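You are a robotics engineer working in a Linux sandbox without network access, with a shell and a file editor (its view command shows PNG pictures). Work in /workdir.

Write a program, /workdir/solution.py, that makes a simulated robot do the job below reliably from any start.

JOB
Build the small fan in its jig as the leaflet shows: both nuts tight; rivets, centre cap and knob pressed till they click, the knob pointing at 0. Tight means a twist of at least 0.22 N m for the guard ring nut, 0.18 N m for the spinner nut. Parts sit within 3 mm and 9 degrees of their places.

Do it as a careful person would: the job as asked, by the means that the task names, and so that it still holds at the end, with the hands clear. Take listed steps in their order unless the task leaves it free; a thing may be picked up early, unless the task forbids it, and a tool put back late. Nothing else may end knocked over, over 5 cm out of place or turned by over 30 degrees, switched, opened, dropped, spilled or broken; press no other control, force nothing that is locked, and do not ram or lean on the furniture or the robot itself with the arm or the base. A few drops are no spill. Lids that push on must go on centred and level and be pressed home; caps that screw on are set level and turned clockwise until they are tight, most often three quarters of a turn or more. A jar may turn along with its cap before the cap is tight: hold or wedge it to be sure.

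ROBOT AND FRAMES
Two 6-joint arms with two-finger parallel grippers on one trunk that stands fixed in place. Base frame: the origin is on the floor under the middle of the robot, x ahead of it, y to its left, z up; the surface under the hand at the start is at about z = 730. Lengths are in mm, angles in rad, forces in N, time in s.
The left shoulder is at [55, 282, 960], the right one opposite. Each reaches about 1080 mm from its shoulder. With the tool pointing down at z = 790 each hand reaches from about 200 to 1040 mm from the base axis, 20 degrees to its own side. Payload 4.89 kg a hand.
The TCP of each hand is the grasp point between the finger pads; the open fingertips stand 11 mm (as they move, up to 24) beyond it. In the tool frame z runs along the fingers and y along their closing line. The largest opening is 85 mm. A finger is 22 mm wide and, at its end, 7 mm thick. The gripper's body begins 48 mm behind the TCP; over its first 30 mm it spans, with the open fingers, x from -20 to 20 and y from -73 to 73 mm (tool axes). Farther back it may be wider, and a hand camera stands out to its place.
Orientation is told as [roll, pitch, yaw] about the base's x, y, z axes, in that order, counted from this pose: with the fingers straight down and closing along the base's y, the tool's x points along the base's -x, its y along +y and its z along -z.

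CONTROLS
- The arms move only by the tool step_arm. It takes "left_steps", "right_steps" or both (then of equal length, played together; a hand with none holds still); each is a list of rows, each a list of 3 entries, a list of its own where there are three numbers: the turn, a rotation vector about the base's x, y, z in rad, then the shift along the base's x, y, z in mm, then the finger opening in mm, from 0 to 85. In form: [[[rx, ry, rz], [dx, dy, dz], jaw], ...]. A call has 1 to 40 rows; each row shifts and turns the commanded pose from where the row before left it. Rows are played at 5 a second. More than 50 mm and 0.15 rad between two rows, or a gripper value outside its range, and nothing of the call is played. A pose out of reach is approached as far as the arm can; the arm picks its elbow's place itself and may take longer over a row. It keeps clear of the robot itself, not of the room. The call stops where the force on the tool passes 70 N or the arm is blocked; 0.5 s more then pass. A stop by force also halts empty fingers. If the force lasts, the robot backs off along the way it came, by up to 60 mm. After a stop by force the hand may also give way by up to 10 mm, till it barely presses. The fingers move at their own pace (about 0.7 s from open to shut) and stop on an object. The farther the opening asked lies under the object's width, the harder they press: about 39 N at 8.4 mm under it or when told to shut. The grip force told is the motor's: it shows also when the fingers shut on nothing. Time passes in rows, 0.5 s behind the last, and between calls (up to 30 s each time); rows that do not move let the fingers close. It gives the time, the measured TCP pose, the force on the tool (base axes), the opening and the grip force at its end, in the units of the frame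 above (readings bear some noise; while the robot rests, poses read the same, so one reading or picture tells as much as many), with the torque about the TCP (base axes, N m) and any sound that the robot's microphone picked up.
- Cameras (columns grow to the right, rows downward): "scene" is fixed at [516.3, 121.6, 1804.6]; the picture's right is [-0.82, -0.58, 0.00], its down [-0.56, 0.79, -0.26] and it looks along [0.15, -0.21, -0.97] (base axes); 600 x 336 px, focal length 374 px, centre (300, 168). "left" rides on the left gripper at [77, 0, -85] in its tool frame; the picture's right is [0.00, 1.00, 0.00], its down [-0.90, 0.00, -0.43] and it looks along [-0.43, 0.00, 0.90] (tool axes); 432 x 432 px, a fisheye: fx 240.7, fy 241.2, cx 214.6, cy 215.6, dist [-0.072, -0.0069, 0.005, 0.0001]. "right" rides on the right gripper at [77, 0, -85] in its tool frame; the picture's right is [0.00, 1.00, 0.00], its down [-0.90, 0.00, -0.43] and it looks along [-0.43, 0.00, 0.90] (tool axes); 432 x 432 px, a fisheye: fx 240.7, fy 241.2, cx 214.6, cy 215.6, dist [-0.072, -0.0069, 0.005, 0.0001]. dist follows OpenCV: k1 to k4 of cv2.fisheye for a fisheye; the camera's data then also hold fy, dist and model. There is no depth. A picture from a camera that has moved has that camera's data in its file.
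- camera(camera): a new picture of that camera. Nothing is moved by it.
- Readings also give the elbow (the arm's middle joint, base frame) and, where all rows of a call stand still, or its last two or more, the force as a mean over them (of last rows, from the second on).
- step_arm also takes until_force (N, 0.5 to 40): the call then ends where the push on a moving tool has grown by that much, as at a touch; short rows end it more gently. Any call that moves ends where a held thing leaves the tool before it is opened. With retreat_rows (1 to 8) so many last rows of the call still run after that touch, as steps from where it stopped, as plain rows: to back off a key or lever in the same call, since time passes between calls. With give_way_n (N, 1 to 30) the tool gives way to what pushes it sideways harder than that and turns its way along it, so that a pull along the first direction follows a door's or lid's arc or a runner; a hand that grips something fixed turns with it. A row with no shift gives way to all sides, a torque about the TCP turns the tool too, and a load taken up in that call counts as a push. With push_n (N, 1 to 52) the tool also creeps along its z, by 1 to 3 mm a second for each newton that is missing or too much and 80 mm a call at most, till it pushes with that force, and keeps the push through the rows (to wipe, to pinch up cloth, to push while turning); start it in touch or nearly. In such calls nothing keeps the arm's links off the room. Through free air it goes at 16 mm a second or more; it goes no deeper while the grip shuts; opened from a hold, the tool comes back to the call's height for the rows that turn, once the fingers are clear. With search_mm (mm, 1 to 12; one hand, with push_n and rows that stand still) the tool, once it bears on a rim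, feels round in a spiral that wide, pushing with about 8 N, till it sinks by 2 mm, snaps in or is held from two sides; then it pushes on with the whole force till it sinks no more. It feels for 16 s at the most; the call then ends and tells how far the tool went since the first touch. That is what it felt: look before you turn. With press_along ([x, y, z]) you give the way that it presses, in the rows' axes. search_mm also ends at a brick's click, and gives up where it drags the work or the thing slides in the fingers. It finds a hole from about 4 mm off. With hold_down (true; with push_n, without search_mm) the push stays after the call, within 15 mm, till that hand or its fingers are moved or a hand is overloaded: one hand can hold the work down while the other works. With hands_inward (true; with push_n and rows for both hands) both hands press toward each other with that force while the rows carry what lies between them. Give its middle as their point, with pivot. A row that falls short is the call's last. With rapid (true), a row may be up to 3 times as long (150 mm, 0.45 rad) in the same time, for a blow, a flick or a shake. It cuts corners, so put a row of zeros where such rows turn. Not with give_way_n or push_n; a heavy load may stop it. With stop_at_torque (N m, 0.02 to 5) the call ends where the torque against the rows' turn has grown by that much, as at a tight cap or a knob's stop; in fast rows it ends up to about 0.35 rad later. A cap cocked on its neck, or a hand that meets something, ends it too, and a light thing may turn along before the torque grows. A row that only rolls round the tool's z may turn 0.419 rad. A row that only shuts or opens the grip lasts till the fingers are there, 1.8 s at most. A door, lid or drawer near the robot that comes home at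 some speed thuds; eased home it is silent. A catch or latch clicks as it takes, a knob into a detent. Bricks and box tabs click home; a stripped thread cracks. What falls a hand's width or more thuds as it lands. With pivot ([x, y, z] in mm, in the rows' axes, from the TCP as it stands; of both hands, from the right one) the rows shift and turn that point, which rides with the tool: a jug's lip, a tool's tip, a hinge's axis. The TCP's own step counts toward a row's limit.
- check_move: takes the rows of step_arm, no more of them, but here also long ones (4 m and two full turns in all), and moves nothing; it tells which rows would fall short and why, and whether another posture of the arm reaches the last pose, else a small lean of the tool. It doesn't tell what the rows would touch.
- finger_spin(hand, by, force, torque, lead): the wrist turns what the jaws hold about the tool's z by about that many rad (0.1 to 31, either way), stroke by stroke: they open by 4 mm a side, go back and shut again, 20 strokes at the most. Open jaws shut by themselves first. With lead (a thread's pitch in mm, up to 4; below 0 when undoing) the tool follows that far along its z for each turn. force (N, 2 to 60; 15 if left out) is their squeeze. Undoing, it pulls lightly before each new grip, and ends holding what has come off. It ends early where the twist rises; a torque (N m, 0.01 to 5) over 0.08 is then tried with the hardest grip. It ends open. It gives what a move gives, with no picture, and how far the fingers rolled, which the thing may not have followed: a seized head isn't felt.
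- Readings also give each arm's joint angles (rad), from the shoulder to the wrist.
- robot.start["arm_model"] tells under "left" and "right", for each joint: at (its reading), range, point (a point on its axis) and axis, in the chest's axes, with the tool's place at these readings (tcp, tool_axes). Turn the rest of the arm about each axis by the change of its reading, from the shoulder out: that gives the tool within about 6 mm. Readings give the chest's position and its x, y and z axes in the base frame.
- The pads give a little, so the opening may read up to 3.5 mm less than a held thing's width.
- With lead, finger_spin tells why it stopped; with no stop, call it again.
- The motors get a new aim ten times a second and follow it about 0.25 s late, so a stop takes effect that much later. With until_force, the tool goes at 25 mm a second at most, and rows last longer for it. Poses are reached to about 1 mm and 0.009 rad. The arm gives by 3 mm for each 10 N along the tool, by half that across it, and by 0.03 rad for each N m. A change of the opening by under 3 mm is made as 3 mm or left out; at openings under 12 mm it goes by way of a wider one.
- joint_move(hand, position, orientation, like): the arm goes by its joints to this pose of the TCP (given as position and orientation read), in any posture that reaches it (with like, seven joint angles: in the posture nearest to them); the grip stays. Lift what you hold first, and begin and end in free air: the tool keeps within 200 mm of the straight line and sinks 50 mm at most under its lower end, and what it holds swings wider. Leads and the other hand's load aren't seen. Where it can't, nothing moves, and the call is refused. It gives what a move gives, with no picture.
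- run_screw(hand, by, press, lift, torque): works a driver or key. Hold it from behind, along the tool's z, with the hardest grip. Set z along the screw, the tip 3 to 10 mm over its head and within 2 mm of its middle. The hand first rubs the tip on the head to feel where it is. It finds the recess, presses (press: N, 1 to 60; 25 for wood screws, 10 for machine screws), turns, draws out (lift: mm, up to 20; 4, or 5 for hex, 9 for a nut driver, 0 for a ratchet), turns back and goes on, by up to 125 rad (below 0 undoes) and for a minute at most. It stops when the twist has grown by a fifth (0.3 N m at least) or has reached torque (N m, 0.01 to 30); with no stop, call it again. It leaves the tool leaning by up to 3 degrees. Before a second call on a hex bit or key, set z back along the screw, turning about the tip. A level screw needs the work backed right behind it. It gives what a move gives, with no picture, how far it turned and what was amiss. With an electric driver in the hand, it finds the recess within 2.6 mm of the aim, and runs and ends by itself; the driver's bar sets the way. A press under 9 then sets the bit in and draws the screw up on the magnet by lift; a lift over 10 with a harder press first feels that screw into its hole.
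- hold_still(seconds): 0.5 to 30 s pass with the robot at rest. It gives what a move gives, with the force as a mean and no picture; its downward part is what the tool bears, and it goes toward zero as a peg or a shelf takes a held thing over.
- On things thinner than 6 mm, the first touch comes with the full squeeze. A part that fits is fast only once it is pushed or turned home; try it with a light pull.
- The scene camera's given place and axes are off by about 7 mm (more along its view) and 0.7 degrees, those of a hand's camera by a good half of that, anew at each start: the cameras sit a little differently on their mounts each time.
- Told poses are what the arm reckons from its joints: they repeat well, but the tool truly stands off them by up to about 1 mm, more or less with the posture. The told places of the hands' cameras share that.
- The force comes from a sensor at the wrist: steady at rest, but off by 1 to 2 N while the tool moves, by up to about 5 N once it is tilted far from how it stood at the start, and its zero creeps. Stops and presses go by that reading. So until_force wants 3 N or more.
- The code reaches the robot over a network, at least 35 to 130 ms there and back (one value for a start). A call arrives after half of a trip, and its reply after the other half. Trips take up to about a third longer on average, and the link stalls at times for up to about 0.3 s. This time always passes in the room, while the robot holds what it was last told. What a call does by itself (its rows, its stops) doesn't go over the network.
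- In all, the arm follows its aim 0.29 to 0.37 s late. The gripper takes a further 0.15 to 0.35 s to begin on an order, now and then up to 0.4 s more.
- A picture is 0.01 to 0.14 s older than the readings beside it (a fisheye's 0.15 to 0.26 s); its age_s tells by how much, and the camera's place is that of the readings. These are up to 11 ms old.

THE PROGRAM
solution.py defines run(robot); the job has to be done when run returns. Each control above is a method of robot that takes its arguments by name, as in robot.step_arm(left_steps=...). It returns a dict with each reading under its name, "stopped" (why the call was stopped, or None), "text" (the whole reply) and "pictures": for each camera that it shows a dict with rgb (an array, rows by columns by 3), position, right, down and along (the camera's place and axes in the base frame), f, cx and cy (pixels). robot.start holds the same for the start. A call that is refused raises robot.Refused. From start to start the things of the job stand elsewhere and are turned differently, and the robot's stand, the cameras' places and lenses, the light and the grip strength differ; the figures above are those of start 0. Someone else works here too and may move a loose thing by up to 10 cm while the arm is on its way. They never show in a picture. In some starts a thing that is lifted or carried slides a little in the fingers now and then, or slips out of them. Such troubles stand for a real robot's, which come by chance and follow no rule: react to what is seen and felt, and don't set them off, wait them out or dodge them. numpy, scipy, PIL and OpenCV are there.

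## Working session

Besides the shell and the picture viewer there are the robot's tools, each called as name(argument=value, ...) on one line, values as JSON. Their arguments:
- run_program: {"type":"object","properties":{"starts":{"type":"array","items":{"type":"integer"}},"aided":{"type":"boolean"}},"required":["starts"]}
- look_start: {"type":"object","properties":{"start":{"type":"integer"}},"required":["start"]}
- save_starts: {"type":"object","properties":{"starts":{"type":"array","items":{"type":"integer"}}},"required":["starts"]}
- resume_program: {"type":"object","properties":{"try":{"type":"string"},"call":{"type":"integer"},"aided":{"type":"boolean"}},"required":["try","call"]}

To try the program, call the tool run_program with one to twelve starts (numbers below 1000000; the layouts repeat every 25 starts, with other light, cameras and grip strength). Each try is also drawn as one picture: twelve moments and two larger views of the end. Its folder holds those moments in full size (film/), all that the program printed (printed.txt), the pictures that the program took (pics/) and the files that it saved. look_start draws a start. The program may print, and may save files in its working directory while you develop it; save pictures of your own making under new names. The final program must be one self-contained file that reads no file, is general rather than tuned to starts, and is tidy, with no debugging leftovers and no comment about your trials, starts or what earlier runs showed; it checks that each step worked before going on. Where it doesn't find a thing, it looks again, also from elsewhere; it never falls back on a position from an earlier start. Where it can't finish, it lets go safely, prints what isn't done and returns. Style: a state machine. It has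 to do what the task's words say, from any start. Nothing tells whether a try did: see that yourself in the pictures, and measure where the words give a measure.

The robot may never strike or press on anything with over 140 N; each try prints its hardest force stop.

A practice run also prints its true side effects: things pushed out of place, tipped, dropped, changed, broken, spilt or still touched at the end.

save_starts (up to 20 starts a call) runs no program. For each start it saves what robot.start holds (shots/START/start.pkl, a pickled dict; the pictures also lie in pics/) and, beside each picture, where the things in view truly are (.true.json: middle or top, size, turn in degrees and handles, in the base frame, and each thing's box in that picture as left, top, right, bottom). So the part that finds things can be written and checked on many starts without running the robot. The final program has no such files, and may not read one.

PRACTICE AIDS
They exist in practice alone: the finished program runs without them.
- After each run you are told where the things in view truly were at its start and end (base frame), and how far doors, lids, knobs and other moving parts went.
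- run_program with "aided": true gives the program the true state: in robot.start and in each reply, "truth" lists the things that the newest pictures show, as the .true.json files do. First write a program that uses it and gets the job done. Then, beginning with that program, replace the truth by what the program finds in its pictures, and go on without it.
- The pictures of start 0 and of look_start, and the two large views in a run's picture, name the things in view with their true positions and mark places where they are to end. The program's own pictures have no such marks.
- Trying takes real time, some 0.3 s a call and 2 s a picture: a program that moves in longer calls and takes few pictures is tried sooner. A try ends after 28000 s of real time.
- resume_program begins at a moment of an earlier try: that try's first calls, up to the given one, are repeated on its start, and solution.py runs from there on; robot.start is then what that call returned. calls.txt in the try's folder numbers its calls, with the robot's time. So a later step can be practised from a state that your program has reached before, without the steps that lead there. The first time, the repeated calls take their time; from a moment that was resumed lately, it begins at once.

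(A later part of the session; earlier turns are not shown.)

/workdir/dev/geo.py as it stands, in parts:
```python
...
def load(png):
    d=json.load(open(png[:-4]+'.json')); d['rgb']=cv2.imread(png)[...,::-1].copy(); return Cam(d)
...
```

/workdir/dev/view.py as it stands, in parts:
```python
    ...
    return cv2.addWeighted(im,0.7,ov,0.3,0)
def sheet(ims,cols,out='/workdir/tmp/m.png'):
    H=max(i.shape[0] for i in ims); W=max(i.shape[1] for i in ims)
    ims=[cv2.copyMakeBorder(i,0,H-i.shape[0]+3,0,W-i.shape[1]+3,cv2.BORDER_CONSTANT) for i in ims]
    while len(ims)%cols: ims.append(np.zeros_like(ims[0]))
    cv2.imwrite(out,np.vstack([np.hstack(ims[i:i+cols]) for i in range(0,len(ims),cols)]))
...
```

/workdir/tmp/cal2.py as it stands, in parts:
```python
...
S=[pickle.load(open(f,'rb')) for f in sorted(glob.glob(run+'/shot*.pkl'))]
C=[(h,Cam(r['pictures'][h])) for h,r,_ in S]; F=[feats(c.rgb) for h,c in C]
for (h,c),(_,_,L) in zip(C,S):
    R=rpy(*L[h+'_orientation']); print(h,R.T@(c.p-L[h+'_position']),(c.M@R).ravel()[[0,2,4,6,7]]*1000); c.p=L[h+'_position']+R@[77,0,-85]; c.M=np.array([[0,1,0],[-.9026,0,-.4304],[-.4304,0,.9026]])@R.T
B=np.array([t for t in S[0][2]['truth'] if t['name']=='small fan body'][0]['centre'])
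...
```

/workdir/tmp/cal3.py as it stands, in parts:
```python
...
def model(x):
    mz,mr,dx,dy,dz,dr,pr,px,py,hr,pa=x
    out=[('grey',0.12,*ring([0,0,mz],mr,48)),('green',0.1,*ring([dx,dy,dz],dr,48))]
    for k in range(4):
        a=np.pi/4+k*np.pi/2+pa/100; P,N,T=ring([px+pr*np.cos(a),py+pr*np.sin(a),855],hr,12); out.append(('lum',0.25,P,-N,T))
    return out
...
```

```bash
cd /workdir; mkdir -p src; cat > src/a_base.py <<'E'
"""Build the small fan in its jig.

Lengths are in mm, angles in rad.  Poses are 4 x 4 matrices.  The jig frame has its origin on the
motor's axis at the height of the table top, with x pointing from the dial to the motor.
"""
from collections import namedtuple

import cv2
import numpy as np
from scipy.ndimage import map_coordinates, maximum_filter
from scipy.spatial.transform import Rotation

UP = np.array([0.0, 0.0, 1.0])
DOWN_AXES = np.diag([-1.0, 1.0, -1.0])


class Setback(Exception):
    """A step did not work this time; it may be tried again."""


# ---------------------------------------------------------------- poses

def turn(vector):
    return Rotation.from_rotvec(vector).as_matrix()


def pose(position=(0, 0, 0), axes=None, yaw=0.0):
    T = np.eye(4)
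    T[:3, :3] = turn([0, 0, yaw]) if axes is None else axes
    T[:3, 3] = position
    return T


def tool_pose(position, yaw=0.0, lean=0.0, roll=0.0):
    """Fingers down, then leaning forward (away from the hand's camera), then turned by yaw."""
    return pose(position, Rotation.from_euler("xyz", [roll, -lean, yaw]).as_matrix() @ DOWN_AXES)


def tool_angles(T):
    roll, pitch, yaw = Rotation.from_matrix(T[:3, :3] @ DOWN_AXES).as_euler("xyz")
    return np.array([yaw, -pitch, roll])


def inverse(T):
    return pose(-T[:3, :3].T @ T[:3, 3], T[:3, :3].T)


def apply(T, points):
    return np.asarray(points, float) @ T[:3, :3].T + T[:3, 3]


def shifted(T, by):
    return pose(T[:3, 3] + by, T[:3, :3])


def raised(T, height):
    return shifted(T, UP * height)


def nudged(T, step):
    """T moved in its own frame by three lengths and three turns."""
    return T @ pose(step[:3], turn(step[3:]))


def difference(A, B):
    """The shift and the turn, in base axes, that lead from A to B."""
    return B[:3, 3] - A[:3, 3], Rotation.from_matrix(B[:3, :3] @ A[:3, :3].T).as_rotvec()


def distance(A, B):
    return float(np.linalg.norm(A[:3, 3] - B[:3, 3]))


def yaw_of(T):
    return float(np.arctan2(T[1, 0] - T[0, 1], T[0, 0] + T[1, 1]))


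def tilt_of(T):
    return float(np.arccos(np.clip(T[2, 2], -1, 1)))


def wrap(angle, period=2 * np.pi):
    return (angle + period / 2) % period - period / 2


def unit(v):
    return v / (np.linalg.norm(v, axis=-1, keepdims=True) + 1e-12)


def heading(angle):
    return np.stack([np.cos(angle), np.sin(angle), 0 * np.asarray(angle, float)], -1)

E
cat > src/b_arm.py <<'E'

# ---------------------------------------------------------------- the arms

CAMERA_PLACE = np.array([77.0, 0.0, -85.0])
OPEN = 85.0


def fingertip(opening):
    """How far the fingertips stand beyond the TCP; they advance as the linkage closes."""
    swing = (opening / 2 - 4.9) / 57.1
    return 11.0 + 0.93 * (57.1 * np.sqrt(1 - swing ** 2) - 43.0)


def hull(opening):
    """Points on the outside of the gripper and its camera, in the tool frame."""
    tip, half = fingertip(opening), opening / 2
    sections = [(11, half, tip), (11, half + 7, tip), (11, half + 10, tip - 22),
                (14, half + 24, tip - 42), (20, half + 31, -48), (20, 68, -72), (20, 10, -48)]
    points = [(x * a, y * b, z) for x, y, z in sections for a in (-1, 0, 1) for b in (-1, 1)]
    around = heading(np.arange(8) * np.pi / 4)
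    body = [around * radius + UP * z for radius, z in ((38, -80), (42, -120), (46, -170))]
    box = np.array([(a, b, c) for a in (-20, 20) for b in (-20, 20) for c in (-20, 16)])
    return np.vstack([points, *body, CAMERA_PLACE + box])


class Reach:
    """Closed-form reach of one arm in its usual posture, from the robot's arm model."""

    def __init__(self, model, chest):
        points, axes = np.array(model["point"]) + chest, np.array(model["axis"])
        tcp, side = np.array(model["tcp"]) + chest, axes[1]

        def span(a, b):
            return np.linalg.norm(np.cross(b - a, side))

        self.base = points[0]
        self.length = span(points[1], points[3]) + span(points[3], points[4])
        self.neck = abs((points[6] - points[5]) @ axes[5])
        self.hand = abs((tcp - points[5]) @ axes[6])
        self.offset = (points[6] - points[0]) @ side
        self.roll_limit = model["range"][6][1] - 0.12

    def solve(self, T):
        """Spare reach, spare room in front of the trunk, the last joint's angle, the wrist's joints."""
        x, z = T[:3, 0], T[:3, 2]
        centre = T[:3, 3] - self.hand * z
        flat = (centre - self.base)[:2]
        bearing = np.arctan2(flat[1], flat[0]) - np.arcsin(
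            np.clip(self.offset / np.linalg.norm(flat), -1, 1))
        ahead, side = heading(bearing), heading(bearing + np.pi / 2)
        axis = unit(np.cross(z, side))
        wrist = centre - self.neck * axis
        out, high = (wrist - self.base) @ ahead, wrist[2] - self.base[2]
        roll = np.arctan2(np.cross(axis, -x) @ -z, axis @ -x)
        return self.length - np.hypot(out, high), out - 215.0, roll, np.array([centre, wrist])

    def spare(self, T):
        """How far the pose lies inside the arm's limits; below zero it is out of reach."""
        stretch, room, roll, _ = self.solve(T)
        return min(stretch, room, 200.0 * (self.roll_limit - abs(roll)))


class Hand:
    """One arm with its gripper and camera."""

    def __init__(self, robot, name, start):
        self.robot, self.name = robot, name
        self.side = 1 if name == "left" else -1
        self.reach = Reach(start["arm_model"][name], np.array(start["chest position"]))
        self.mount = np.zeros(6)
        self.jaw = OPEN
        self.read(start)
        self.aim = self.at

    def read(self, reply):
        roll, pitch, yaw = reply[self.name + "_orientation"]
        self.at = tool_pose(reply[self.name + "_position"], yaw, -pitch, roll)
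        self.force = np.array(reply[self.name + "_wrist_force"])
        self.torque = np.array(reply[self.name + "_torque"])
        self.width = reply[self.name + "_grip_width"]
        self.stopped, self.text = reply["stopped"], reply["text"]

    def play(self, path, rest=0, **options):
        """Play the poses as rows, then `rest` still rows.  True if nothing stopped the hand."""
        path = list(path)
        path += [path[-1] if path else self.aim] * rest
        for first in range(0, len(path), 40):
            rows = []
            for T in path[first:first + 40]:
                shift, rotation = difference(self.aim, T)
                rows.append([rotation.tolist(), shift.tolist(), float(self.jaw)])
                self.aim = T
            self.read(self.robot.step_arm(**{self.name + "_steps": rows}, **options))
            short = "out of reach" in self.text
            if self.stopped or short or "push_n" in options:
                self.aim = self.at
            if self.stopped or short:
                return False
        return True

    def line(self, goal, stride=30.0, start=None):
        start = self.aim if start is None else start
        shift, rotation = difference(start, goal)
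        count = int(max(1, np.ceil(np.linalg.norm(shift) / stride), np.ceil(np.linalg.norm(rotation) / 0.12)))
        return [pose(start[:3, 3] + shift * k / count, turn(rotation * k / count) @ start[:3, :3])
                for k in range(1, count + 1)]

    def move(self, goal, stride=30.0, rest=0, **options):
        return self.play(self.line(goal, stride), rest, **options)

    def grip(self, opening):
        self.jaw = float(np.clip(opening, 0.0, OPEN))
        self.play([], rest=1)

    def settle(self, goal, tolerance=0.45):
        """Take out what the arm's dead band leaves, by short hops that end on a corrected aim."""
        for _ in range(4):
            shift, rotation = difference(self.at, goal)
            if np.linalg.norm(shift[:2]) < tolerance and np.linalg.norm(rotation) < 0.007:
                return
            hop = pose(goal[:3, 3] + UP * 2.5, turn([0, 0, 0.02]) @ goal[:3, :3])
            self.play([hop, hop, goal], rest=1)

    def picture(self):
        return View(self.robot.camera(camera=self.name)["pictures"][self.name], self)

E
cat > src/c_vision.py <<'E'

# ---------------------------------------------------------------- pictures and edge fitting

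Edge = namedtuple("Edge", "feature points outward along")
LEAST_STEP = {"light": 0.18, "dark": 0.18, "green": 0.07, "grey": 0.09, "lime": 0.07}


class View:
    """A fisheye picture with the pose of its camera and of the tool that carries it."""

    def __init__(self, picture, hand):
        self.rgb = picture["rgb"]
        self.focal = np.array([picture["f"], picture["fy"]])
        self.centre = np.array([picture["cx"], picture["cy"]])
        self.dist = np.array(picture["dist"])
        left, _, right = np.linalg.svd(np.array([picture["right"], picture["down"], picture["along"]]).T)
        self.told = pose(picture["position"], left @ right)
        self.place(nudged(self.told, hand.mount))
        self.tool, self.opening = hand.at, hand.width
        colour = cv2.GaussianBlur(self.rgb.astype(np.float32), (0, 0), 0.6) + 6
        r, g, b = colour.transpose(2, 0, 1)
        total = r + g + b
        self.features = {"light": np.log(total), "dark": -np.log(total), "grey": 3 * (b - r) / total,
                         "green": 3 * (g - (r + b) / 2) / total, "lime": 3 * (g - r) / total}
        self.free = self.unhidden()

    def place(self, camera):
        self.camera, self.eye = camera, camera[:3, 3]

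    def project(self, points, camera=None):
        camera = self.camera if camera is None else camera
        q = (np.asarray(points, float) - camera[:3, 3]) @ camera[:3, :3]
        off = np.hypot(q[..., 0], q[..., 1]) + 1e-9
        angle = np.arctan2(off, q[..., 2])
        bent = angle * (1 + angle ** 2 * np.polyval(self.dist[::-1], np.minimum(angle, 1.4) ** 2))
        return q[..., :2] * (bent / off)[..., None] * self.focal + self.centre

    def unhidden(self):
        """1 where the picture shows the room: inside the lens's circle and not behind the fingers."""
        height, width = self.rgb.shape[:2]
        free = np.zeros((height, width), np.uint8)
        cv2.circle(free, tuple(int(v) for v in self.centre), 232, 1, -1)
        tip, half = fingertip(self.opening), self.opening / 2
        blocks = [[(x, s * y, z) for x in (-deep, deep) for y in ys for z in zs]
                  for s in (-1, 1) for deep, ys, zs in (
                      (12, (half - 0.5, half + 8.5), (tip + 0.5, tip - 20, tip - 38)),
                      (15, (half + 2, half + 25), (tip - 34, tip - 60)),
                      (20, (0, half + 33), (-50, -70)))]
        for block in blocks:
            outline = cv2.convexHull(self.project(apply(self.tool, block)).astype(np.float32))
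            cv2.fillConvexPoly(free, np.round(outline).astype(np.int32), 0)
        return cv2.erode(free, np.ones((5, 5), np.uint8), borderValue=0)

    def sample(self, feature, pixels):
        return map_coordinates(self.features[feature], [pixels[..., 1], pixels[..., 0]], order=1, mode="nearest")

    def shows(self, pixels):
        return map_coordinates(self.free, [pixels[..., 1], pixels[..., 0]], order=0, cval=0) > 0

    def normals(self, T, edge):
        """The edge's pixels, and unit vectors across it that point to the outside."""
        pixels = self.project(apply(T, edge.points))
        along = unit(self.project(apply(T, edge.points + 0.1 * edge.along)) - pixels)
        across = along[:, ::-1] * [1, -1]
        outward = self.project(apply(T, edge.points + 0.1 * edge.outward)) - pixels
        return pixels, across * np.sign(np.sum(across * outward, 1))[:, None]

    def seek(self, T, edge, reach, offset=0.0):
        """Where the feature falls most steeply across the edge, within reach pixels of it."""
        pixels, across = self.normals(T, edge)
        pixels = pixels + offset
        steps = np.arange(-reach - 1, reach + 1.01, 0.25)
        values = self.sample(edge.feature, pixels[:, None] + steps[:, None] * across[:, None])
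        fall, steps = values[:, :-6] - values[:, 6:], steps[3:-3]
        best = np.argmax(fall * np.exp(-0.5 * (steps / (1.5 * reach)) ** 2), 1)
        peak = fall[np.arange(len(best)), best]
        weight = np.clip(fall - 0.6 * peak[:, None], 0, None) * (np.abs(steps - steps[best][:, None]) <= 1.5)
        found = pixels + across * (weight @ steps / (weight.sum(1) + 1e-9))[:, None]
        seen = self.shows(pixels) & self.shows(found)
        good = seen & (peak > LEAST_STEP[edge.feature]) & (best > 0) & (best < len(steps) - 1)
        return found, across, good, seen

    def response(self, T, edges, offsets):
        """How well the picture bears out the edges (0 to 1), for each of the pixel offsets."""
        total, count = np.zeros(len(offsets)), 0
        for edge in edges:
            pixels, across = self.normals(T, edge)
            at = pixels[None] + offsets[:, None]
            fall = self.sample(edge.feature, at - 1.2 * across) - self.sample(edge.feature, at + 1.2 * across)
            total += (np.clip(fall / (3 * LEAST_STEP[edge.feature]), -0.3, 1) * self.shows(at)).sum(1)
            count += self.shows(pixels).sum()
        return total / max(count, 12)

    def best_offset(self, T, edges, reach):
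        steps = np.arange(-reach, reach + 0.1, 1.0)
        offsets = np.stack(np.meshgrid(steps, steps), -1).reshape(-1, 2)
        return offsets[np.argmax(self.response(T, edges, offsets))]

    def plan(self, T, half, cell, features):
        """The features on the plane z = 0 of T as square maps (first index x), and where they are seen."""
        steps = np.arange(-half, half + 0.01, cell)
        x, y = np.meshgrid(steps, steps, indexing="ij")
        points = apply(T, np.stack([x, y, 0 * x], -1))
        pixels = self.project(points)
        return [self.sample(name, pixels) for name in features], self.shows(pixels), points


def circle(feature, centre, radius, count, inward=False):
    """A level circle whose inside (or, with inward, whose outside) is rich in the feature."""
    angles = (np.arange(count) + 0.5) * 2 * np.pi / count
    radial = heading(angles)
    return Edge(feature, centre + radius * radial, -radial if inward else radial, heading(angles + np.pi / 2))


def segment(feature, start, end, outward, count):
    start, end = np.array(start, float), np.array(end, float)
    share = (np.arange(count)[:, None] + 0.5) / count
    return Edge(feature, start + share * (end - start), np.tile(np.array(outward, float), (count, 1)),
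                np.tile(unit(end - start), (count, 1)))


def subset(edge, keep):
    return Edge(edge.feature, edge.points[keep], edge.outward[keep], edge.along[keep])


def joined(edges):
    """One edge for each feature."""
    names = sorted({edge.feature for edge in edges})
    return [Edge(name, *(np.vstack([edge[k] for edge in edges if edge.feature == name]) for k in (1, 2, 3)))
            for name in names]


def repeated(edges, times):
    """The edges at each of `times` equal turns about z."""
    turns = [turn([0, 0, 2 * np.pi * k / times]) for k in range(times)]
    return [Edge(edge.feature, *(part @ R.T for part in edge[1:])) for R in turns for edge in edges]


def drum(feature, radius, bottom, top, eye, count=48):
    """The outline of an upright cylinder as seen from the eye."""
    edges = []
    for z, face_seen in ((top, eye[2] > top), (bottom, eye[2] < bottom)):
        rim = circle(feature, UP * z, radius, count)
        wall_seen = np.sum(rim.outward * (eye - rim.points), 1) > 0
        outward = rim.outward if face_seen else rim.outward * 0 + UP * np.sign(z - (top + bottom) / 2)
        edges.append(subset(rim._replace(outward=outward), wall_seen != face_seen))
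    away = np.hypot(eye[0], eye[1])
    if away > 1.5 * radius:
        for sign in (-1, 1):
            side = heading(np.arctan2(eye[1], eye[0]) + sign * np.arccos(radius / away))
            points = max(2, int(count * (top - bottom) / (2 * np.pi * radius) * away / np.linalg.norm(eye)))
            edges.append(segment(feature, side * radius + UP * bottom, side * radius + UP * top, side, points))
    return edges


def solve(misses, sigma, start, scale):
    """Robust Gauss-Newton: the parameters that make the misses (pixels) small, given their priors."""
    x, sigma = np.array(start, float), np.asarray(sigma, float)
    for _ in range(3):
        miss = misses(x)
        slope = np.stack([(misses(x + 1e-3 * step) - miss) / 1e-3 for step in np.diag(sigma)], 1)
        weight = 1 / (1 + (miss / scale) ** 2) / 0.6 ** 2
        normal = slope.T @ (slope * weight[:, None]) + np.eye(len(x))
        x = x - sigma * np.linalg.solve(normal, slope.T @ (weight * miss) + x / sigma)
    return x


def fit(views, shape, guess, sigma, reaches=(4, 3, 2, 1.5), search=0):
    """The pose near the guess at which the shape's edges lie on those of the views, and the share that does.

    shape(eye) gives the edges that are seen from a place in the shape's frame.  With search, each
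    view is first scanned that many pixels around the guess.
    """
    x, share = np.zeros(6), 0.0
    for number, reach in enumerate(reaches):
        T, sought, seen_count = nudged(guess, x), [], 0
        for view in views:
            edges = joined(shape(apply(inverse(T), view.eye)))
            offset = view.best_offset(T, edges, search) if search and number == 0 else 0.0
            for edge in edges:
                found, across, good, seen = view.seek(T, edge, reach, offset)
                sought.append((view, edge.points[good], found[good], across[good]))
                seen_count += seen.sum()

        def misses(step):
            moved = nudged(guess, step)
            return np.concatenate([np.sum((view.project(apply(moved, points)) - found) * across, 1)
                                   for view, points, found, across in sought])

        if sum(len(item[1]) for item in sought) < 8:
            return T, 0.0
        x = solve(misses, sigma, x, 0.3 * (reach + (search if number == 0 else 0)))
        share = np.sum(np.abs(misses(x)) < 0.9) / max(seen_count, 20)
    return nudged(guess, x), float(share)


def disc_mean(image, radius, inner=-1.0):
    """The mean of the map over a disc (or ring) around each cell; radii are in cells."""
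    steps = np.arange(-int(radius), int(radius) + 1)
    away = np.hypot(*np.meshgrid(steps, steps))
    kernel = ((away <= radius) & (away > inner)).astype(np.float32)
    return cv2.filter2D(image.astype(np.float32), -1, kernel / kernel.sum(), borderType=cv2.BORDER_CONSTANT)


def peaks(score, spacing, least, most=4):
    cells = np.argwhere((score == maximum_filter(score, spacing)) & (score > least))
    return sorted(map(tuple, cells), key=lambda cell: -score[cell])[:most]

E
cat > src/d_jig.py <<'E'

# ---------------------------------------------------------------- the jig

BOARD_TOP, BOARD_X, BOARD_Y = 9.0, (-225.0, 115.0), 400.0
MOTOR_TOP, MOTOR_RADIUS = 83.0, 43.3
DIAL, DIAL_RADIUS = np.array([-168.0, 0.0, 45.7]), 32.2
POST_TOP, POST_CIRCLE = 125.0, 121.5
POST_ANGLES = np.pi / 4 + np.arange(4) * np.pi / 2


def jig_shape(eye):
    holes = [circle("dark", heading(a) * POST_CIRCLE + UP * POST_TOP, 4.9, 12) for a in POST_ANGLES]
    return [circle("grey", UP * MOTOR_TOP, MOTOR_RADIUS, 48), circle("green", DIAL, DIAL_RADIUS, 48), *holes]


def spot_jig(view, table):
    """The jig's pose from one picture: a green dial in a white base, and the motor's face beside it."""
    middle = view.eye + [110, 0, 0]
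    (green, grey), seen, points = view.plan(pose([*middle[:2], table + DIAL[2]]), 330, 3.0, ("lime", "grey"))
    pale = np.clip(grey + 0.45, 0, 0.3) / 0.3 * seen
    leafy = np.clip(green / 0.15, 0, 1) * seen
    score = disc_mean(leafy, 9) * disc_mean(pale * (1 - leafy), 14, 11.5)
    best = (0.0, None)
    for cell in peaks(score, 15, 0.15):
        guesses = [pose([*points[cell][:2], table], yaw=yaw) @ pose(-DIAL * [1, 1, 0])
                   for yaw in np.arange(-0.6, 0.61, 0.03)]
        guess = max(guesses, key=lambda T: view.response(T, jig_shape(None), np.zeros((1, 2)))[0])
        T, share = fit([view], jig_shape, guess, [10, 10, 8, 0.01, 0.01, 0.05], (6, 4, 3, 2), search=5)
        best = max(best, (share, T), key=lambda item: item[0])
    return best[1] if best[0] > 0.45 else None


def calibrate(views_by_hand, jig):
    """Each camera's true seat on its hand, and the jig's pose, from pictures taken at different turns."""
    edges = joined(jig_shape(None))
    views = [(k, view) for k, group in enumerate(views_by_hand) for view in group]
    mount_sigma, jitter_sigma = [5, 5, 5, 0.01, 0.01, 0.01], [0.2, 0.2, 0.2, 0.0005, 0.0005, 0.0005]
    hands = len(views_by_hand)
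    sigma = np.r_[[20, 20, 10, 1e-4, 1e-4, 0.05], mount_sigma * hands, jitter_sigma * len(views)]
    x = np.zeros(len(sigma))

    def cameras(x):
        steps = x[6:].reshape(-1, 6)
        return [nudged(view.told, steps[k] + steps[hands + n]) for n, (k, view) in enumerate(views)]

    for number, reach in enumerate((5, 4, 3, 2, 1.5)):
        T, sought = nudged(jig, x[:6]), []
        for n, ((_, view), camera) in enumerate(zip(views, cameras(x))):
            view.place(camera)
            offset = view.best_offset(T, edges, 18) if number == 0 else 0.0
            for edge in edges:
                found, across, good, _ = view.seek(T, edge, reach, offset)
                sought.append((n, edge.points[good], found[good], across[good]))

        def misses(x):
            T, placed = nudged(jig, x[:6]), cameras(x)
            return np.concatenate([np.sum((views[n][1].project(apply(T, points), placed[n]) - found) * across, 1)
                                   for n, points, found, across in sought])

        x = solve(misses, sigma, x, 6.0 if number == 0 else 0.3 * reach)
    borne_out = np.sum(np.abs(misses(x)) < 0.7) / (len(views) * sum(len(edge.points) for edge in edges))
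    T = nudged(jig, x[:6])
    return x[6:6 + 6 * hands].reshape(-1, 6), pose(T[:3, 3], yaw=yaw_of(T)), borne_out

E
cat > dev/harness.py <<'E'

# ================= development harness (not part of the final program)
import pickle, os, sys, time as _time
np.set_printoptions(suppress=True, linewidth=200, precision=2)
LOG = open('log.txt', 'w', buffering=1)
def note(*a): print(*a, file=LOG)
class Spy:
    def __init__(s, robot, n=0): s.r = robot; s.n = n; s.start = robot.start; s.Refused = robot.Refused; s.truth = robot.start.get('truth'); s.last = robot.start
    def __getattr__(s, name):
        def call(**kw):
            r = getattr(s.r, name)(**kw); s.n += 1
            if 'truth' in r: s.truth = r['truth']
            if name == 'camera': note('#%d camera %s' % (s.n, kw['camera'])); return r
            if name == 'check_move': note('#%d check_move' % s.n, r['text'][:200]); return r
            s.last = r
            h = kw.get('hand') or ('left' if 'left_steps' in kw else 'right' if 'right_steps' in kw else getattr(s, 'h', 'right')); s.h = h
            o = {k: (np.round(v, 2).tolist() if not isinstance(v, (str, bool)) else v) for k, v in kw.items() if not k.endswith('_steps') and k != 'hand'}
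            rows = kw.get(h + '_steps'); d = '' if rows is None else '%dr d%s j%.0f' % (len(rows), np.round(np.sum([q[1] for q in rows], 0), 1).tolist(), rows[-1][2])
            extra = [l for l in r['text'].split('\n') if not l.startswith(('left_', 'right_', 'time', 'chest', 'left joints', 'right joints'))]
            f = lambda v: ','.join('%g' % x for x in v)
            note('#%d t%.0f %s %s %s %s-> %s o %s F %s T %s w %g/%.0f %s' % (s.n, r['time'], h[0].upper(), '' if name == 'step_arm' else name, d, o or '', f(r[h + '_position']), f(r[h + '_orientation']), f(r[h + '_wrist_force']), f(r[h + '_torque']), r[h + '_grip_width'], r[h + '_finger_force'], ' | '.join(extra)))
            return r
        return call
    def __getstate__(s): return {}
    def __setstate__(s, d): pass
_picture = Hand.picture
def _spy_picture(self):
    v = _picture(self); v.n = self.robot.n
    pickle.dump(dict(name=self.name, rgb=v.rgb, told=v.told, mount=self.mount, at=self.at, width=self.width, focal=v.focal, centre=v.centre, dist=v.dist, truth=self.robot.truth), open('v%04d.pkl' % v.n, 'wb'))
    return v
Hand.picture = _spy_picture
def truth_of(robot, name): return [t for t in robot.truth if t['name'] == name]
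E
cat > dev/off.py <<'E'
"""offline helpers: loads the program's sources"""
import glob,pickle,types,json,sys
for f in sorted(glob.glob('/workdir/src/*.py')): exec(compile(open(f).read(),f,'exec'))
np.set_printoptions(suppress=True,linewidth=200,precision=2)
def RUN(n): return glob.glob('/workdir/runs/%03d_*'%n)[0] if isinstance(n,int) else n
def loadv(run,n=None,mount=None):
    f=run if n is None else RUN(run)+'/v%04d.pkl'%n
    d=pickle.load(open(f,'rb')); T=d['told']
    pic=dict(rgb=d['rgb'],f=d['focal'][0],fy=d['focal'][1],cx=d['centre'][0],cy=d['centre'][1],dist=d['dist'],right=T[:3,0],down=T[:3,1],along=T[:3,2],position=T[:3,3])
    v=View(pic,types.SimpleNamespace(mount=d['mount'] if mount is None else mount,at=d['at'],width=d['width'])); v.truth=d['truth']; v.name=d['name']; v.n=int(f[-8:-4]); return v
def allv(run): return [loadv(f) for f in sorted(glob.glob(RUN(run)+'/v*.pkl'))]
def startv(s,h):
    d=pickle.load(open(f'/workdir/shots/{s}/start.pkl','rb')); r,p,y=d[h+'_orientation']
    return View(d['pictures'][h],types.SimpleNamespace(mount=np.zeros(6),at=tool_pose(d[h+'_position'],y,-p,r),width=85))
def overlay(v,items=(),centre=None,half=60,scale=4,mask=False,label=''):
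    im=v.rgb[...,::-1].copy()
    if mask: im[v.free==0]=im[v.free==0]//2+np.array([90,0,90],np.uint8)
    im=cv2.resize(im,None,fx=scale,fy=scale,interpolation=cv2.INTER_CUBIC)
    for shape,T in items:
        for e in shape(apply(inverse(T),v.eye)):
            for p in v.project(apply(T,e.points)): cv2.circle(im,tuple(np.round(((p+.5)*scale-.5)*4).astype(int)),4,(0,0,255),-1,cv2.LINE_AA,2)
    if centre is not None:
        c=v.project(centre) if len(centre)==3 else np.array(centre); c=np.clip(c,half,431-half).astype(int)
        im=im[int((c[1]-half)*scale):int((c[1]+half)*scale),int((c[0]-half)*scale):int((c[0]+half)*scale)].copy()
    cv2.putText(im,'%s %s'%(getattr(v,'n',''),label),(4,14),0,0.5,(0,255,255),1,cv2.LINE_AA)
    return im
def grid(v,T,ax,hw,hh,res,step=5):
    u,w={'z':([0,-1,0],[-1,0,0]),'x':([0,-1,0],[0,0,-1]),'y':([1,0,0],[0,0,-1])}[ax]
    A,B=np.meshgrid(np.arange(-hw,hw+1e-6,res),np.arange(-hh,hh+1e-6,res))
    uv=v.project(apply(T,A[...,None]*np.array(u)+B[...,None]*np.array(w))).astype(np.float32)
    im=cv2.remap(v.rgb,uv[...,0],uv[...,1],cv2.INTER_CUBIC)[...,::-1].copy(); ov=im.copy()
    for a in np.arange(-(hw//step)*step,hw+1,step): x=int(round((a+hw)/res)); cv2.line(ov,(x,0),(x,im.shape[0]),(255,255,0),1)
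    for b in np.arange(-(hh//step)*step,hh+1,step): y=int(round((b+hh)/res)); cv2.line(ov,(0,y),(im.shape[1],y),(255,255,0),1)
    im=cv2.addWeighted(im,0.75,ov,0.25,0)
    for a in np.arange(-(hw//step)*step,hw+1,step): cv2.putText(im,'%g'%(a*sum(u)+0),(int((a+hw)/res)+2,12),0,0.4,(0,255,255),1)
    for b in np.arange(-(hh//step)*step,hh+1,step): cv2.putText(im,'%g'%(b*sum(w)+0),(2,int((b+hh)/res)-2),0,0.4,(0,255,255),1)
    return im
def sheet(ims,cols,out='/workdir/tmp/m.png'):
    H=max(i.shape[0] for i in ims); W=max(i.shape[1] for i in ims)
    ims=[cv2.copyMakeBorder(i,0,H-i.shape[0]+3,0,W-i.shape[1]+3,cv2.BORDER_CONSTANT) for i in ims]
    while len(ims)%cols: ims.append(np.zeros_like(ims[0]))
    cv2.imwrite(out,np.vstack([np.hstack(ims[i:i+cols]) for i in range(0,len(ims),cols)]))
def truth(s):
    out=[]
    for c in ['scene','left','right']:
        for t in json.load(open(f'/workdir/shots/{s}/pics/000_{c}.true.json'))['things']:
            if not any(o['name']==t['name'] and o['centre']==t['centre'] for o in out): out.append(t)
    return out
E
cat > tmp/t.py <<'E'
exec(open('/workdir/dev/off.py').read())
for s in range(27):
    b=[t for t in truth(s) if t['name']=='small fan body'][0]['centre']; o=[]
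    for h in ('left','right'):
        T=spot_jig(startv(s,h),730); o.append(None if T is None else np.r_[T[:3,3]-[b[0]+84,b[1],730],yaw_of(T)].round(2).tolist())
    print(s,o)
d=pickle.load(open('shots/0/start.pkl','rb')); r=Reach(d['arm_model']['left'],np.array(d['chest position'])); print(vars(r), r.solve(tool_pose(d['left_position'])), r.solve(tool_pose([776.9,-7.5,963],0,-0.229)))
sheet([overlay(startv(0,'left'),mask=True,scale=1.5),overlay(startv(3,'right'),mask=True,scale=1.5)],2)
E
time python3 tmp/t.py
```

```text
0 [[2.75, 2.48, 3.62, 0.0], [4.05, -0.59, -5.86, 0.0]]
1 [[1.51, 2.72, -8.25, 0.01], [1.82, 0.31, -0.66, 0.0]]
2 [None, [0.81, -1.19, 6.84, -0.01]]
3 [[11.07, -26.55, -14.04, -0.11], [0.5, -1.45, -1.38, -0.01]]
4 [[2.95, -0.67, 4.6, 0.01], [-3.27, 1.62, 0.87, -0.0]]
5 [[0.96, -3.43, -5.67, 0.0], [-0.48, 4.54, -7.45, -0.01]]
6 [None, [-1.2, -0.49, 6.23, -0.01]]
7 [[-0.99, -0.77, -1.61, -0.0], [-4.6, -0.11, 4.97, -0.0]]
8 [[3.16, -4.39, 3.01, 0.0], [-2.07, 4.21, -0.41, -0.01]]
9 [[-1.31, -0.25, -5.98, -0.0], [0.8, -6.85, -1.92, -0.01]]
10 [[-3.59, 2.56, -5.57, -0.01], [1.1, -1.05, 1.62, 0.01]]
11 [[-1.42, -0.23, 6.71, -0.0], [1.46, -4.84, 3.66, -0.01]]
12 [[-0.45, -0.42, -5.07, -0.0], [8.03, -2.73, -9.65, -0.0]]
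13 [[-8.62, -8.36, -8.54, -0.01], [9.8, 9.06, -12.14, 0.02]]
14 [[-7.64, -1.79, -0.59, 0.0], [3.82, 1.96, -0.39, 0.01]]
15 [[-1.03, -3.03, 0.95, -0.01], [-3.36, 0.99, -4.72, -0.0]]
16 [[-10.29, -6.18, 3.46, -0.01], [4.58, 0.47, -8.46, -0.02]]
17 [[7.57, -3.53, 6.68, 0.0], [2.63, -2.06, -2.21, -0.01]]
18 [[1.75, 5.22, 6.94, 0.0], [0.32, -1.23, 7.42, -0.02]]
19 [None, [1.15, -0.71, 2.05, -0.01]]
20 [[5.48, -4.02, -3.27, -0.0], [4.98, -0.46, -7.11, -0.02]]
21 [[-2.45, -50.84, -17.22, -0.27], [-5.19, 3.14, -0.66, -0.01]]
22 [[3.51, 6.95, -7.45, 0.01], [-0.99, -3.82, -3.64, -0.01]]
23 [[0.08, 3.42, -4.69, -0.0], [0.16, -6.18, -1.82, -0.02]]
24 [[1.79, -4.44, 3.81, 0.0], [3.36, -5.65, 1.92, -0.01]]
25 [[-4.5, -6.08, -5.24, -0.02], [0.47, 1.56, -7.08, -0.0]]
26 [[-0.83, -2.56, 1.24, 0.0], [2.59, 0.77, 0.04, -0.0]]
{'base': array([ 60. , 420. , 959.8]), 'length': np.float64(817.0163874121438), 'neck': np.float64(99.98872), 'hand': np.float64(242.07112), 'offset': np.float64(-134.07531999999998), 'roll_limit': 2.93433} (np.float64(216.6017223832897), np.float64(310.1431929328006), np.float64(0.03343858357987456), array([[ 680.3 ,  265.1 , 1250.87],
       [ 580.37,  268.44, 1250.87]])) (np.float64(0.029308967966926502), np.float64(559.40597410071), np.float64(0.34475769570620146), array([[ 831.85,   -7.5 , 1198.75],
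       [ 740.2 ,   26.29, 1220.11]]))
real	0m8.534s
user	0m8.424s
sys	0m0.204s
```

View /workdir/tmp/m.png

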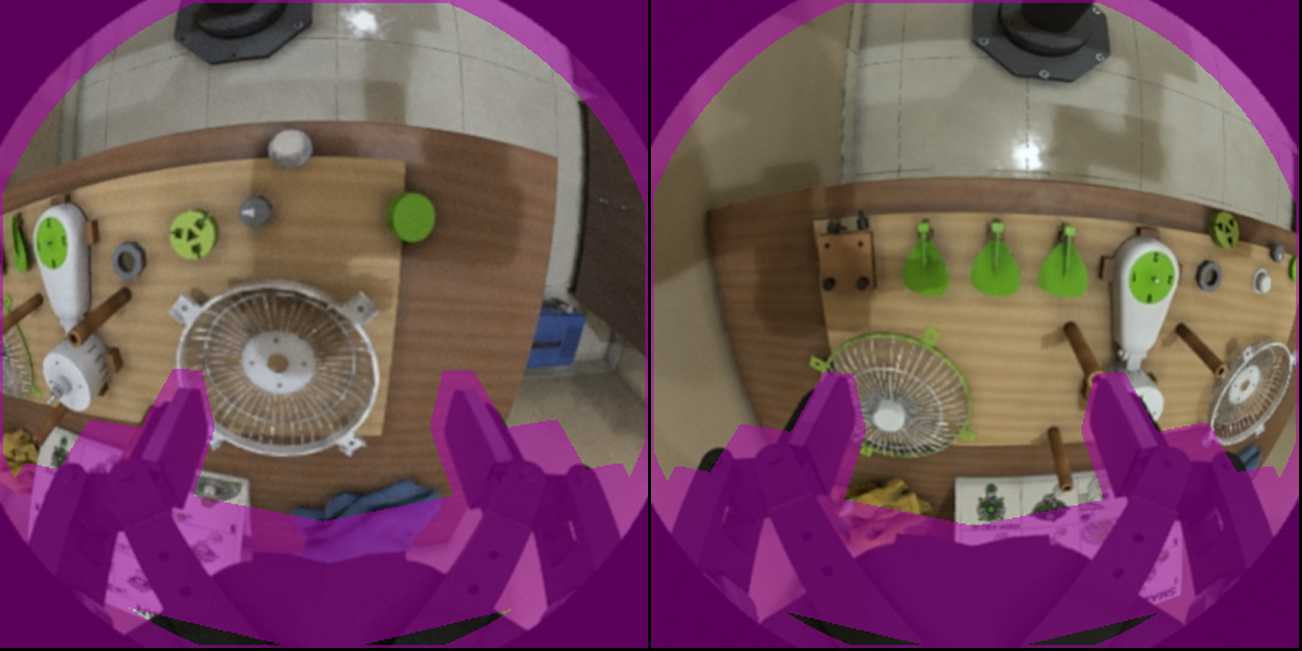

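```bash
cd /workdir; ls src dev; python3 - <<'E'
s=open('src/c_vision.py').read()
s=s.replace("(12, (half - 0.5, half + 8.5), (tip + 0.5, tip - 20, tip - 38)),","(12, (half - 0.5, half + 8.5), (tip + 0.5, tip - 38)),\n                      (11, (half + 2, half + 15), (tip - 16, tip - 38)),").replace("(20, (0, half + 33), (-50, -70))","(20, (0, half + 33), (-52, -84))")
open('src/c_vision.py','w').write(s)
E
cat > src/g_cell.py <<'E'

# ---------------------------------------------------------------- the work cell

class Cell:
    """Both hands, the jig's pose and what stands in the way; moves through free air."""

    def __init__(self, robot):
        self.robot = robot
        self.left, self.right = Hand(robot, "left", robot.start), Hand(robot, "right", robot.start)
        self.jig = pose([800.0, -50.0, 730.0])
        self.stacks = {}

    def other(self, hand):
        return self.right if hand is self.left else self.left

    def in_jig(self, position, yaw=0.0):
        return self.jig @ pose(position, yaw=yaw)

    def ground(self, points, margin=0.0, without=()):
        """The height of whatever stands under each point, or within margin of it."""
        x, y, _ = apply(inverse(self.jig), points).T
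        on_board = (x > BOARD_X[0] - margin) & (x < BOARD_X[1] + margin) & (np.abs(y) < BOARD_Y + margin)
        height = np.where(x > 170, np.maximum(110, 2 * (x - 170)), BOARD_TOP * on_board)
        for cx, cy, radius, top in FIXTURES:
            height = np.maximum(height, top * (np.hypot(x - cx, y - cy) < radius + margin))
        height = height + self.jig[2, 3]
        for name, stack in self.stacks.items():
            for cx, cy, radius, top in stack if name not in without else ():
                height = np.maximum(height, top * (np.hypot(points[:, 0] - cx, points[:, 1] - cy) < radius + margin))
        return height

    def clearance(self, hand, T, opening, load=(), margin=3.0, without=()):
        """How far the hand, with the load's points (tool frame), is above everything."""
        points = apply(T, np.vstack([hull(opening), np.reshape(load, (-1, 3))]))
        joints = hand.reach.solve(T)[3] - UP * 65
        return min(np.min(points[:, 2] - self.ground(points, margin, without)),
                   np.min(joints[:, 2] - self.ground(joints, 60.0, without)))

    def crossing(self, hand, goal):
        """Poses from where the hand is to the goal, turning the way that its last joint allows."""
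        first, last = tool_angles(hand.aim), tool_angles(goal)
        short = wrap(last[0] - first[0])
        for swing in (short, short - np.sign(short) * 2 * np.pi):
            change = np.r_[swing, last[1:] - first[1:]]
            count = int(max(2, distance(hand.aim, goal) / 25, np.abs(change).sum() / 0.1)) + 1
            path = [tool_pose(hand.aim[:3, 3] + s * (goal - hand.aim)[:3, 3], *(first + s * change))
                    for s in np.linspace(0, 1, count + 1)]
            if np.abs(np.diff([hand.reach.solve(T)[2] for T in path])).max() < 2.0:
                break
        return path

    def travel(self, hand, goal, load=(), rest=2):
        """Go up as far as is needed, across, and down to the goal."""
        path = self.crossing(hand, goal)
        lifts = np.array([max(0.0, 14.0 - self.clearance(hand, T, hand.width, load, 16.0)) for T in path])
        heights = np.array([T[2, 3] for T in path])
        needed = maximum_filter(heights + lifts, 5, mode="nearest")
        roof = np.minimum(np.maximum.accumulate(needed), np.maximum.accumulate(needed[::-1])[::-1])
        rows, last = [], hand.aim
        for T in [self.within_reach(hand, raised(T, lift)) for T, lift in zip(path, roof - heights)] + [goal]:
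            rows += hand.line(T, 40.0, last)
            last = T
        if not hand.play(rows, rest):
            raise Setback(f"the {hand.name} hand was held up on its way")

    def within_reach(self, hand, T):
        """The pose, shifted level toward or away from the shoulder till the arm reaches it."""
        inward = unit((hand.reach.base - T[:3, 3]) * [1, 1, 0])
        for _ in range(80):
            stretch, room, _, _ = hand.reach.solve(T)
            if stretch >= 2 and room >= 0:
                break
            T = shifted(T, inward * (3.0 if stretch < 2 else -3.0))
        return T

    def park(self, hand):
        place = tool_pose([520.0, 470.0 * hand.side, 1060.0])
        if distance(hand.aim, place) > 30:
            self.travel(hand, place, rest=0)

    def take(self, hand):
        """Make room for this hand."""
        self.park(self.other(hand))
        return hand

    def look(self, hand, target, away, yaw=0.0, lean=0.0):
        """A picture of the target from that far along the camera's axis."""
        self.travel(hand, self.within_reach(hand, viewpoint(target, away, yaw, lean)))
        return hand.picture()

    def survey(self):
        """Find the jig, and with it the true seats of both cameras."""
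        hand = self.take(self.right)
        self.stacks["unknown"] = [(700.0, 0.0, 2000.0, 900.0)]
        for place in ([600, -60, 1040], [680, -60, 1070], [600, 40, 1070], [600, -180, 1070]):
            self.travel(hand, tool_pose(place))
            jig = spot_jig(hand.picture(), self.jig[2, 3])
            if jig is not None:
                break
        else:
            raise Setback("the jig is not in sight")
        self.jig = pose([*jig[:2, 3], self.jig[2, 3]], yaw=yaw_of(jig))
        self.stacks.pop("unknown")
        views = []
        for hand in (self.right, self.left):
            self.take(hand)
            views.append([])
            for place, yaw, lean in (([-75, 0, 250], 0, 0), ([-120, 0, 190], 0, 0.5), ([-80, 15, 210], 1.57, 0),
                                     ([-60, 0, 175], 0, -0.3), ([-80, -15, 210], -1.57, 0)):
                self.travel(hand, self.within_reach(hand, tool_pose(apply(self.jig, place), yaw, lean)))
                views[-1].append(hand.picture())
        mounts, jig, borne_out = calibrate(views, self.jig)
        if borne_out < 0.45:
            raise Setback("the pictures of the jig do not agree")
        (self.right.mount, self.left.mount), self.jig = mounts, jig


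def viewpoint(target, away, yaw, lean):
    """The tool's pose that has the target in the middle of its camera's picture."""
    axes = tool_pose([0, 0, 0], yaw, lean)[:3, :3]
    return pose(target - axes @ (CAMERA_PLACE + away * np.array([-0.43, 0.0, 0.903])), axes)

E
python3 - <<'E'
s=open('/workdir/src/d_jig.py').read()
s=s.replace("POST_ANGLES = np.pi / 4 + np.arange(4) * np.pi / 2\n","""POST_ANGLES = np.pi / 4 + np.arange(4) * np.pi / 2
FIXTURES = [(0, 0, 46, MOTOR_TOP + 5), (0, 0, 12, 130), (-60, 0, 22, 50), (-100, 0, 36, 52), (-135, 0, 42, 50),
            (-168, 0, 44, 47), (-168, 0, 4, 58), (-168, -48, 12, 26), (-168, 48, 12, 26), (0, -48, 12, 28),
            (0, 48, 12, 28), *((*(POST_CIRCLE * heading(a)[:2]), 10, POST_TOP) for a in POST_ANGLES)]
""")
open('/workdir/src/d_jig.py','w').write(s)
E
cat > dev/e2.py <<'E'
def run(robot):
    robot=Spy(robot); c=Cell(robot); c.survey(); note('mounts',c.right.mount*[1,1,1,1e3,1e3,1e3],c.left.mount*[1,1,1,1e3,1e3,1e3],'jig',c.jig[:3,3],yaw_of(c.jig))
    pickle.dump(c.jig,open('jig.pkl','wb'))
    h=c.left; P=lambda n,k=0:np.array(truth_of(c0,n)[k]['centre'],float)
    class c0: truth=robot.start['truth']
    b=P('white guard basket'); c.stacks['b']=[(b[0],b[1],140,790)]
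    c.look(h,b,210,0,-0.3); c.look(h,b,200,-1.57,0.2); c.look(h,b+[-86,-86,20],130,0.78,0.75); c.look(h,b+[-86,-86,20],130,0.78,-0.35)
    for n in ('rotor hub','guard ring nut','spinner nut','dial knob','centre cap'): c.look(h,P(n),150,0,-0.3)
    def probe(h,xy,jaws):
        for j in jaws:
            h.grip(j); c.travel(h,tool_pose([*xy,739+fingertip(j)+16]))
            h.move(raised(h.aim,-26),stride=1.0,until_force=4); z=h.at[2,3]; f=h.force[2]
            h.read(robot.hold_still(seconds=0.6)); note('PROBE',h.name,j,h.width,z,f,h.at[2,3],h.force[2],'tip',h.at[2,3]+0.3*h.force[2]-739,fingertip(j))
            h.move(raised(h.at,20))
        h.grip(85)
    probe(h,apply(c.jig,[-110,110,0])[:2]+[0,20],(0,))
    h=c.take(c.right)
    g=P('green-rimmed grille'); c.stacks['g']=[(g[0],g[1],140,790)]
    c.look(h,g,220,0,-0.3); c.look(h,g,200,1.57,0.3)
    c.look(h,apply(c.jig,[-175,-184,22]),150,0,-0.4); c.look(h,apply(c.jig,[-175,-262,22]),135,1.57,0.6)
    c.look(h,apply(c.jig,[-175,-356,22]),170,0,-0.3); c.look(h,apply(c.jig,[-175,-356,22]),170,1.57,0.2)
    for t in truth_of(c0,'push rivet'):
        if t['tilt']>45: c.look(h,np.array(t['centre'],float),150,0,-0.4)
    probe(h,apply(c.jig,[-105,-150,0])[:2],(0,14,30,45,85))
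E
cat src/*.py dev/harness.py dev/e2.py > solution.py
```

```text
dev:
e1.py
edge.py
geo.py
harness.py
mont.py
mv.py
off.py
view.py

src:
a_base.py
b_arm.py
c_vision.py
d_jig.py
```

run_program(starts=[18], aided=true)

```text
start 18: the program crashed; ended at 87 s after 33 calls; force stops 1, the hardest at 85 N; side effects: sf board is still touched; picture: runs/008_start18/film.png
truly, at the start (base frame, mm): white guard basket middle [718.0, 212.0, 764.0], turned -90.0 degrees; rotor hub middle [576.0, 56.0, 748.0], turned -42.0 degrees; rotor blade middle [544.0, -163.0, 752.0], turned 0.0 degrees; rotor blade middle [544.0, -241.0, 752.0], turned 0.0 degrees; rotor blade middle [544.0, -319.0, 752.0], turned 0.0 degrees; green-rimmed grille middle [718.0, -328.0, 760.0], turned -90.0 degrees; guard ring nut middle [489.0, 30.0, 745.0], turned 82.0 degrees; spinner nut middle [494.0, 185.0, 749.0], turned -151.0 degrees; push rivet middle [458.0, -397.0, 737.0], turned 47.0 degrees; push rivet middle [582.0, -372.0, 746.0], turned -35.0 degrees; push rivet middle [508.0, -455.0, 746.0], turned 148.0 degrees; push rivet middle [568.0, -436.0, 753.0], turned -90.0 degrees; centre cap middle [560.0, 331.0, 747.0], turned -132.0 degrees; dial knob middle [548.0, 247.0, 747.0], turned -65.0 degrees; small fan body middle [634.0, -58.0, 800.0], turned -90.0 degrees; fan jig board middle [663.0, -58.0, 792.0], turned -90.0 degrees
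truly, at the end (base frame, mm): white guard basket middle [718.0, 212.0, 764.0], turned -90.0 degrees; rotor hub middle [576.0, 56.0, 748.0], turned -42.0 degrees; rotor blade middle [544.0, -163.0, 752.0], turned 0.0 degrees; rotor blade middle [544.0, -241.0, 752.0], turned 0.0 degrees; rotor blade middle [544.0, -319.0, 752.0], turned 0.0 degrees; green-rimmed grille middle [718.0, -328.0, 760.0], turned -90.0 degrees; guard ring nut middle [489.0, 30.0, 745.0], turned 82.0 degrees; spinner nut middle [494.0, 185.0, 749.0], turned -151.0 degrees; push rivet middle [458.0, -397.0, 737.0], turned 47.0 degrees; push rivet middle [583.0, -371.0, 746.0], turned 47.0 degrees; push rivet middle [509.0, -454.0, 746.0], turned 71.0 degrees; push rivet middle [568.0, -436.0, 753.0], turned -90.0 degrees; centre cap middle [560.0, 331.0, 747.0], turned -132.0 degrees; dial knob middle [548.0, 247.0, 747.0], turned -65.0 degrees; small fan body middle [634.0, -58.0, 800.0], turned -90.0 degrees; fan jig board middle [663.0, -58.0, 792.0], turned -90.0 degrees
Traceback (most recent call last):
  File "solution.py", line 656, in run
    for n in ('rotor hub','guard ring nut','spinner nut','dial knob','centre cap'): c.look(h,P(n),150,0,-0.3)
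                                                                                    ~~~~~~^^^^^^^^^^^^^^^^^^^
  File "solution.py", line 582, in look
    self.travel(hand, self.within_reach(hand, viewpoint(target, away, yaw, lean)))
    ~~~~~~~~~~~^^^^^^^^^^^^^^^^^^^^^^^^^^^^^^^^^^^^^^^^^^^^^^^^^^^^^^^^^^^^^^^^^^^
  File "solution.py", line 558, in travel
    raise Setback(f"the {hand.name} hand was held up on its way")
<run_path>.Setback: the left hand was held up on its way
```

```bash
cd /workdir; D=$(ls -d runs/*_start18 | tail -1); echo $D; grep -n "mounts\|PROBE\|reach" $D/log.txt | cut -c1-260; grep -A1 until $D/log.txt | head -3; ls $D | grep '^v' | tr '\n' ' '
```

```text
runs/008_start18
25:mounts [ 1.78 -0.67  4.47  0.86 -0.51 -7.65] [-4.99 -5.2   4.61 -3.45  1.73  0.65] jig [717.33 -57.1  730.63] 0.0006283674354018567
v0003.pkl v0005.pkl v0007.pkl v0009.pkl v0011.pkl v0013.pkl v0016.pkl v0018.pkl v0020.pkl v0022.pkl v0024.pkl v0026.pkl v0028.pkl v0030.pkl v0032.pkl 
```

```bash
cd /workdir; tail -4 runs/008_start18/log.txt | cut -c1-400; cat > tmp/t.py <<'E'
exec(open('/workdir/dev/off.py').read())
V=allv(8); J=pickle.load(open(RUN(8)+'/jig.pkl','rb'))
b=pose([718,212,739])
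sheet([grid(V[11],raised(b,43),'z',140,140,0.33,10),grid(V[14],b@pose([-86,-86,43],yaw=np.pi/4),'z',30,30,0.07),grid(V[13],b@pose([0,0,0],yaw=np.pi/4)@pose([-135,0,40]),'x',30,22,0.07),overlay(V[11],mask=True,scale=1.9)],2)
E
python3 tmp/t.py
```

```text
#30 camera left
#31 t84 L  16r d[26.7, 26.4, -14.9] j85 -> 651.9,147.5,807.6 o -0.005,0.347,0.775 F -0.4,-0.9,1 T 0.17,-0.07,0 w 85.2/0 
#32 camera left
#33 t87 L  16r d[-51.1, -91.8, -14.7] j85 -> 600.8,55,818.3 o -0.005,0.3,-0.009 F -1.4,-0.2,2.7 T -0.04,-0.15,-0.03 w 85.2/0 stops so far: 1, the hardest at 85 N | stopped in row 16 (left hand): the force on the tool passed its limit at 85 N (the readings are from after the stop); the commanded pose is now the measured one
```

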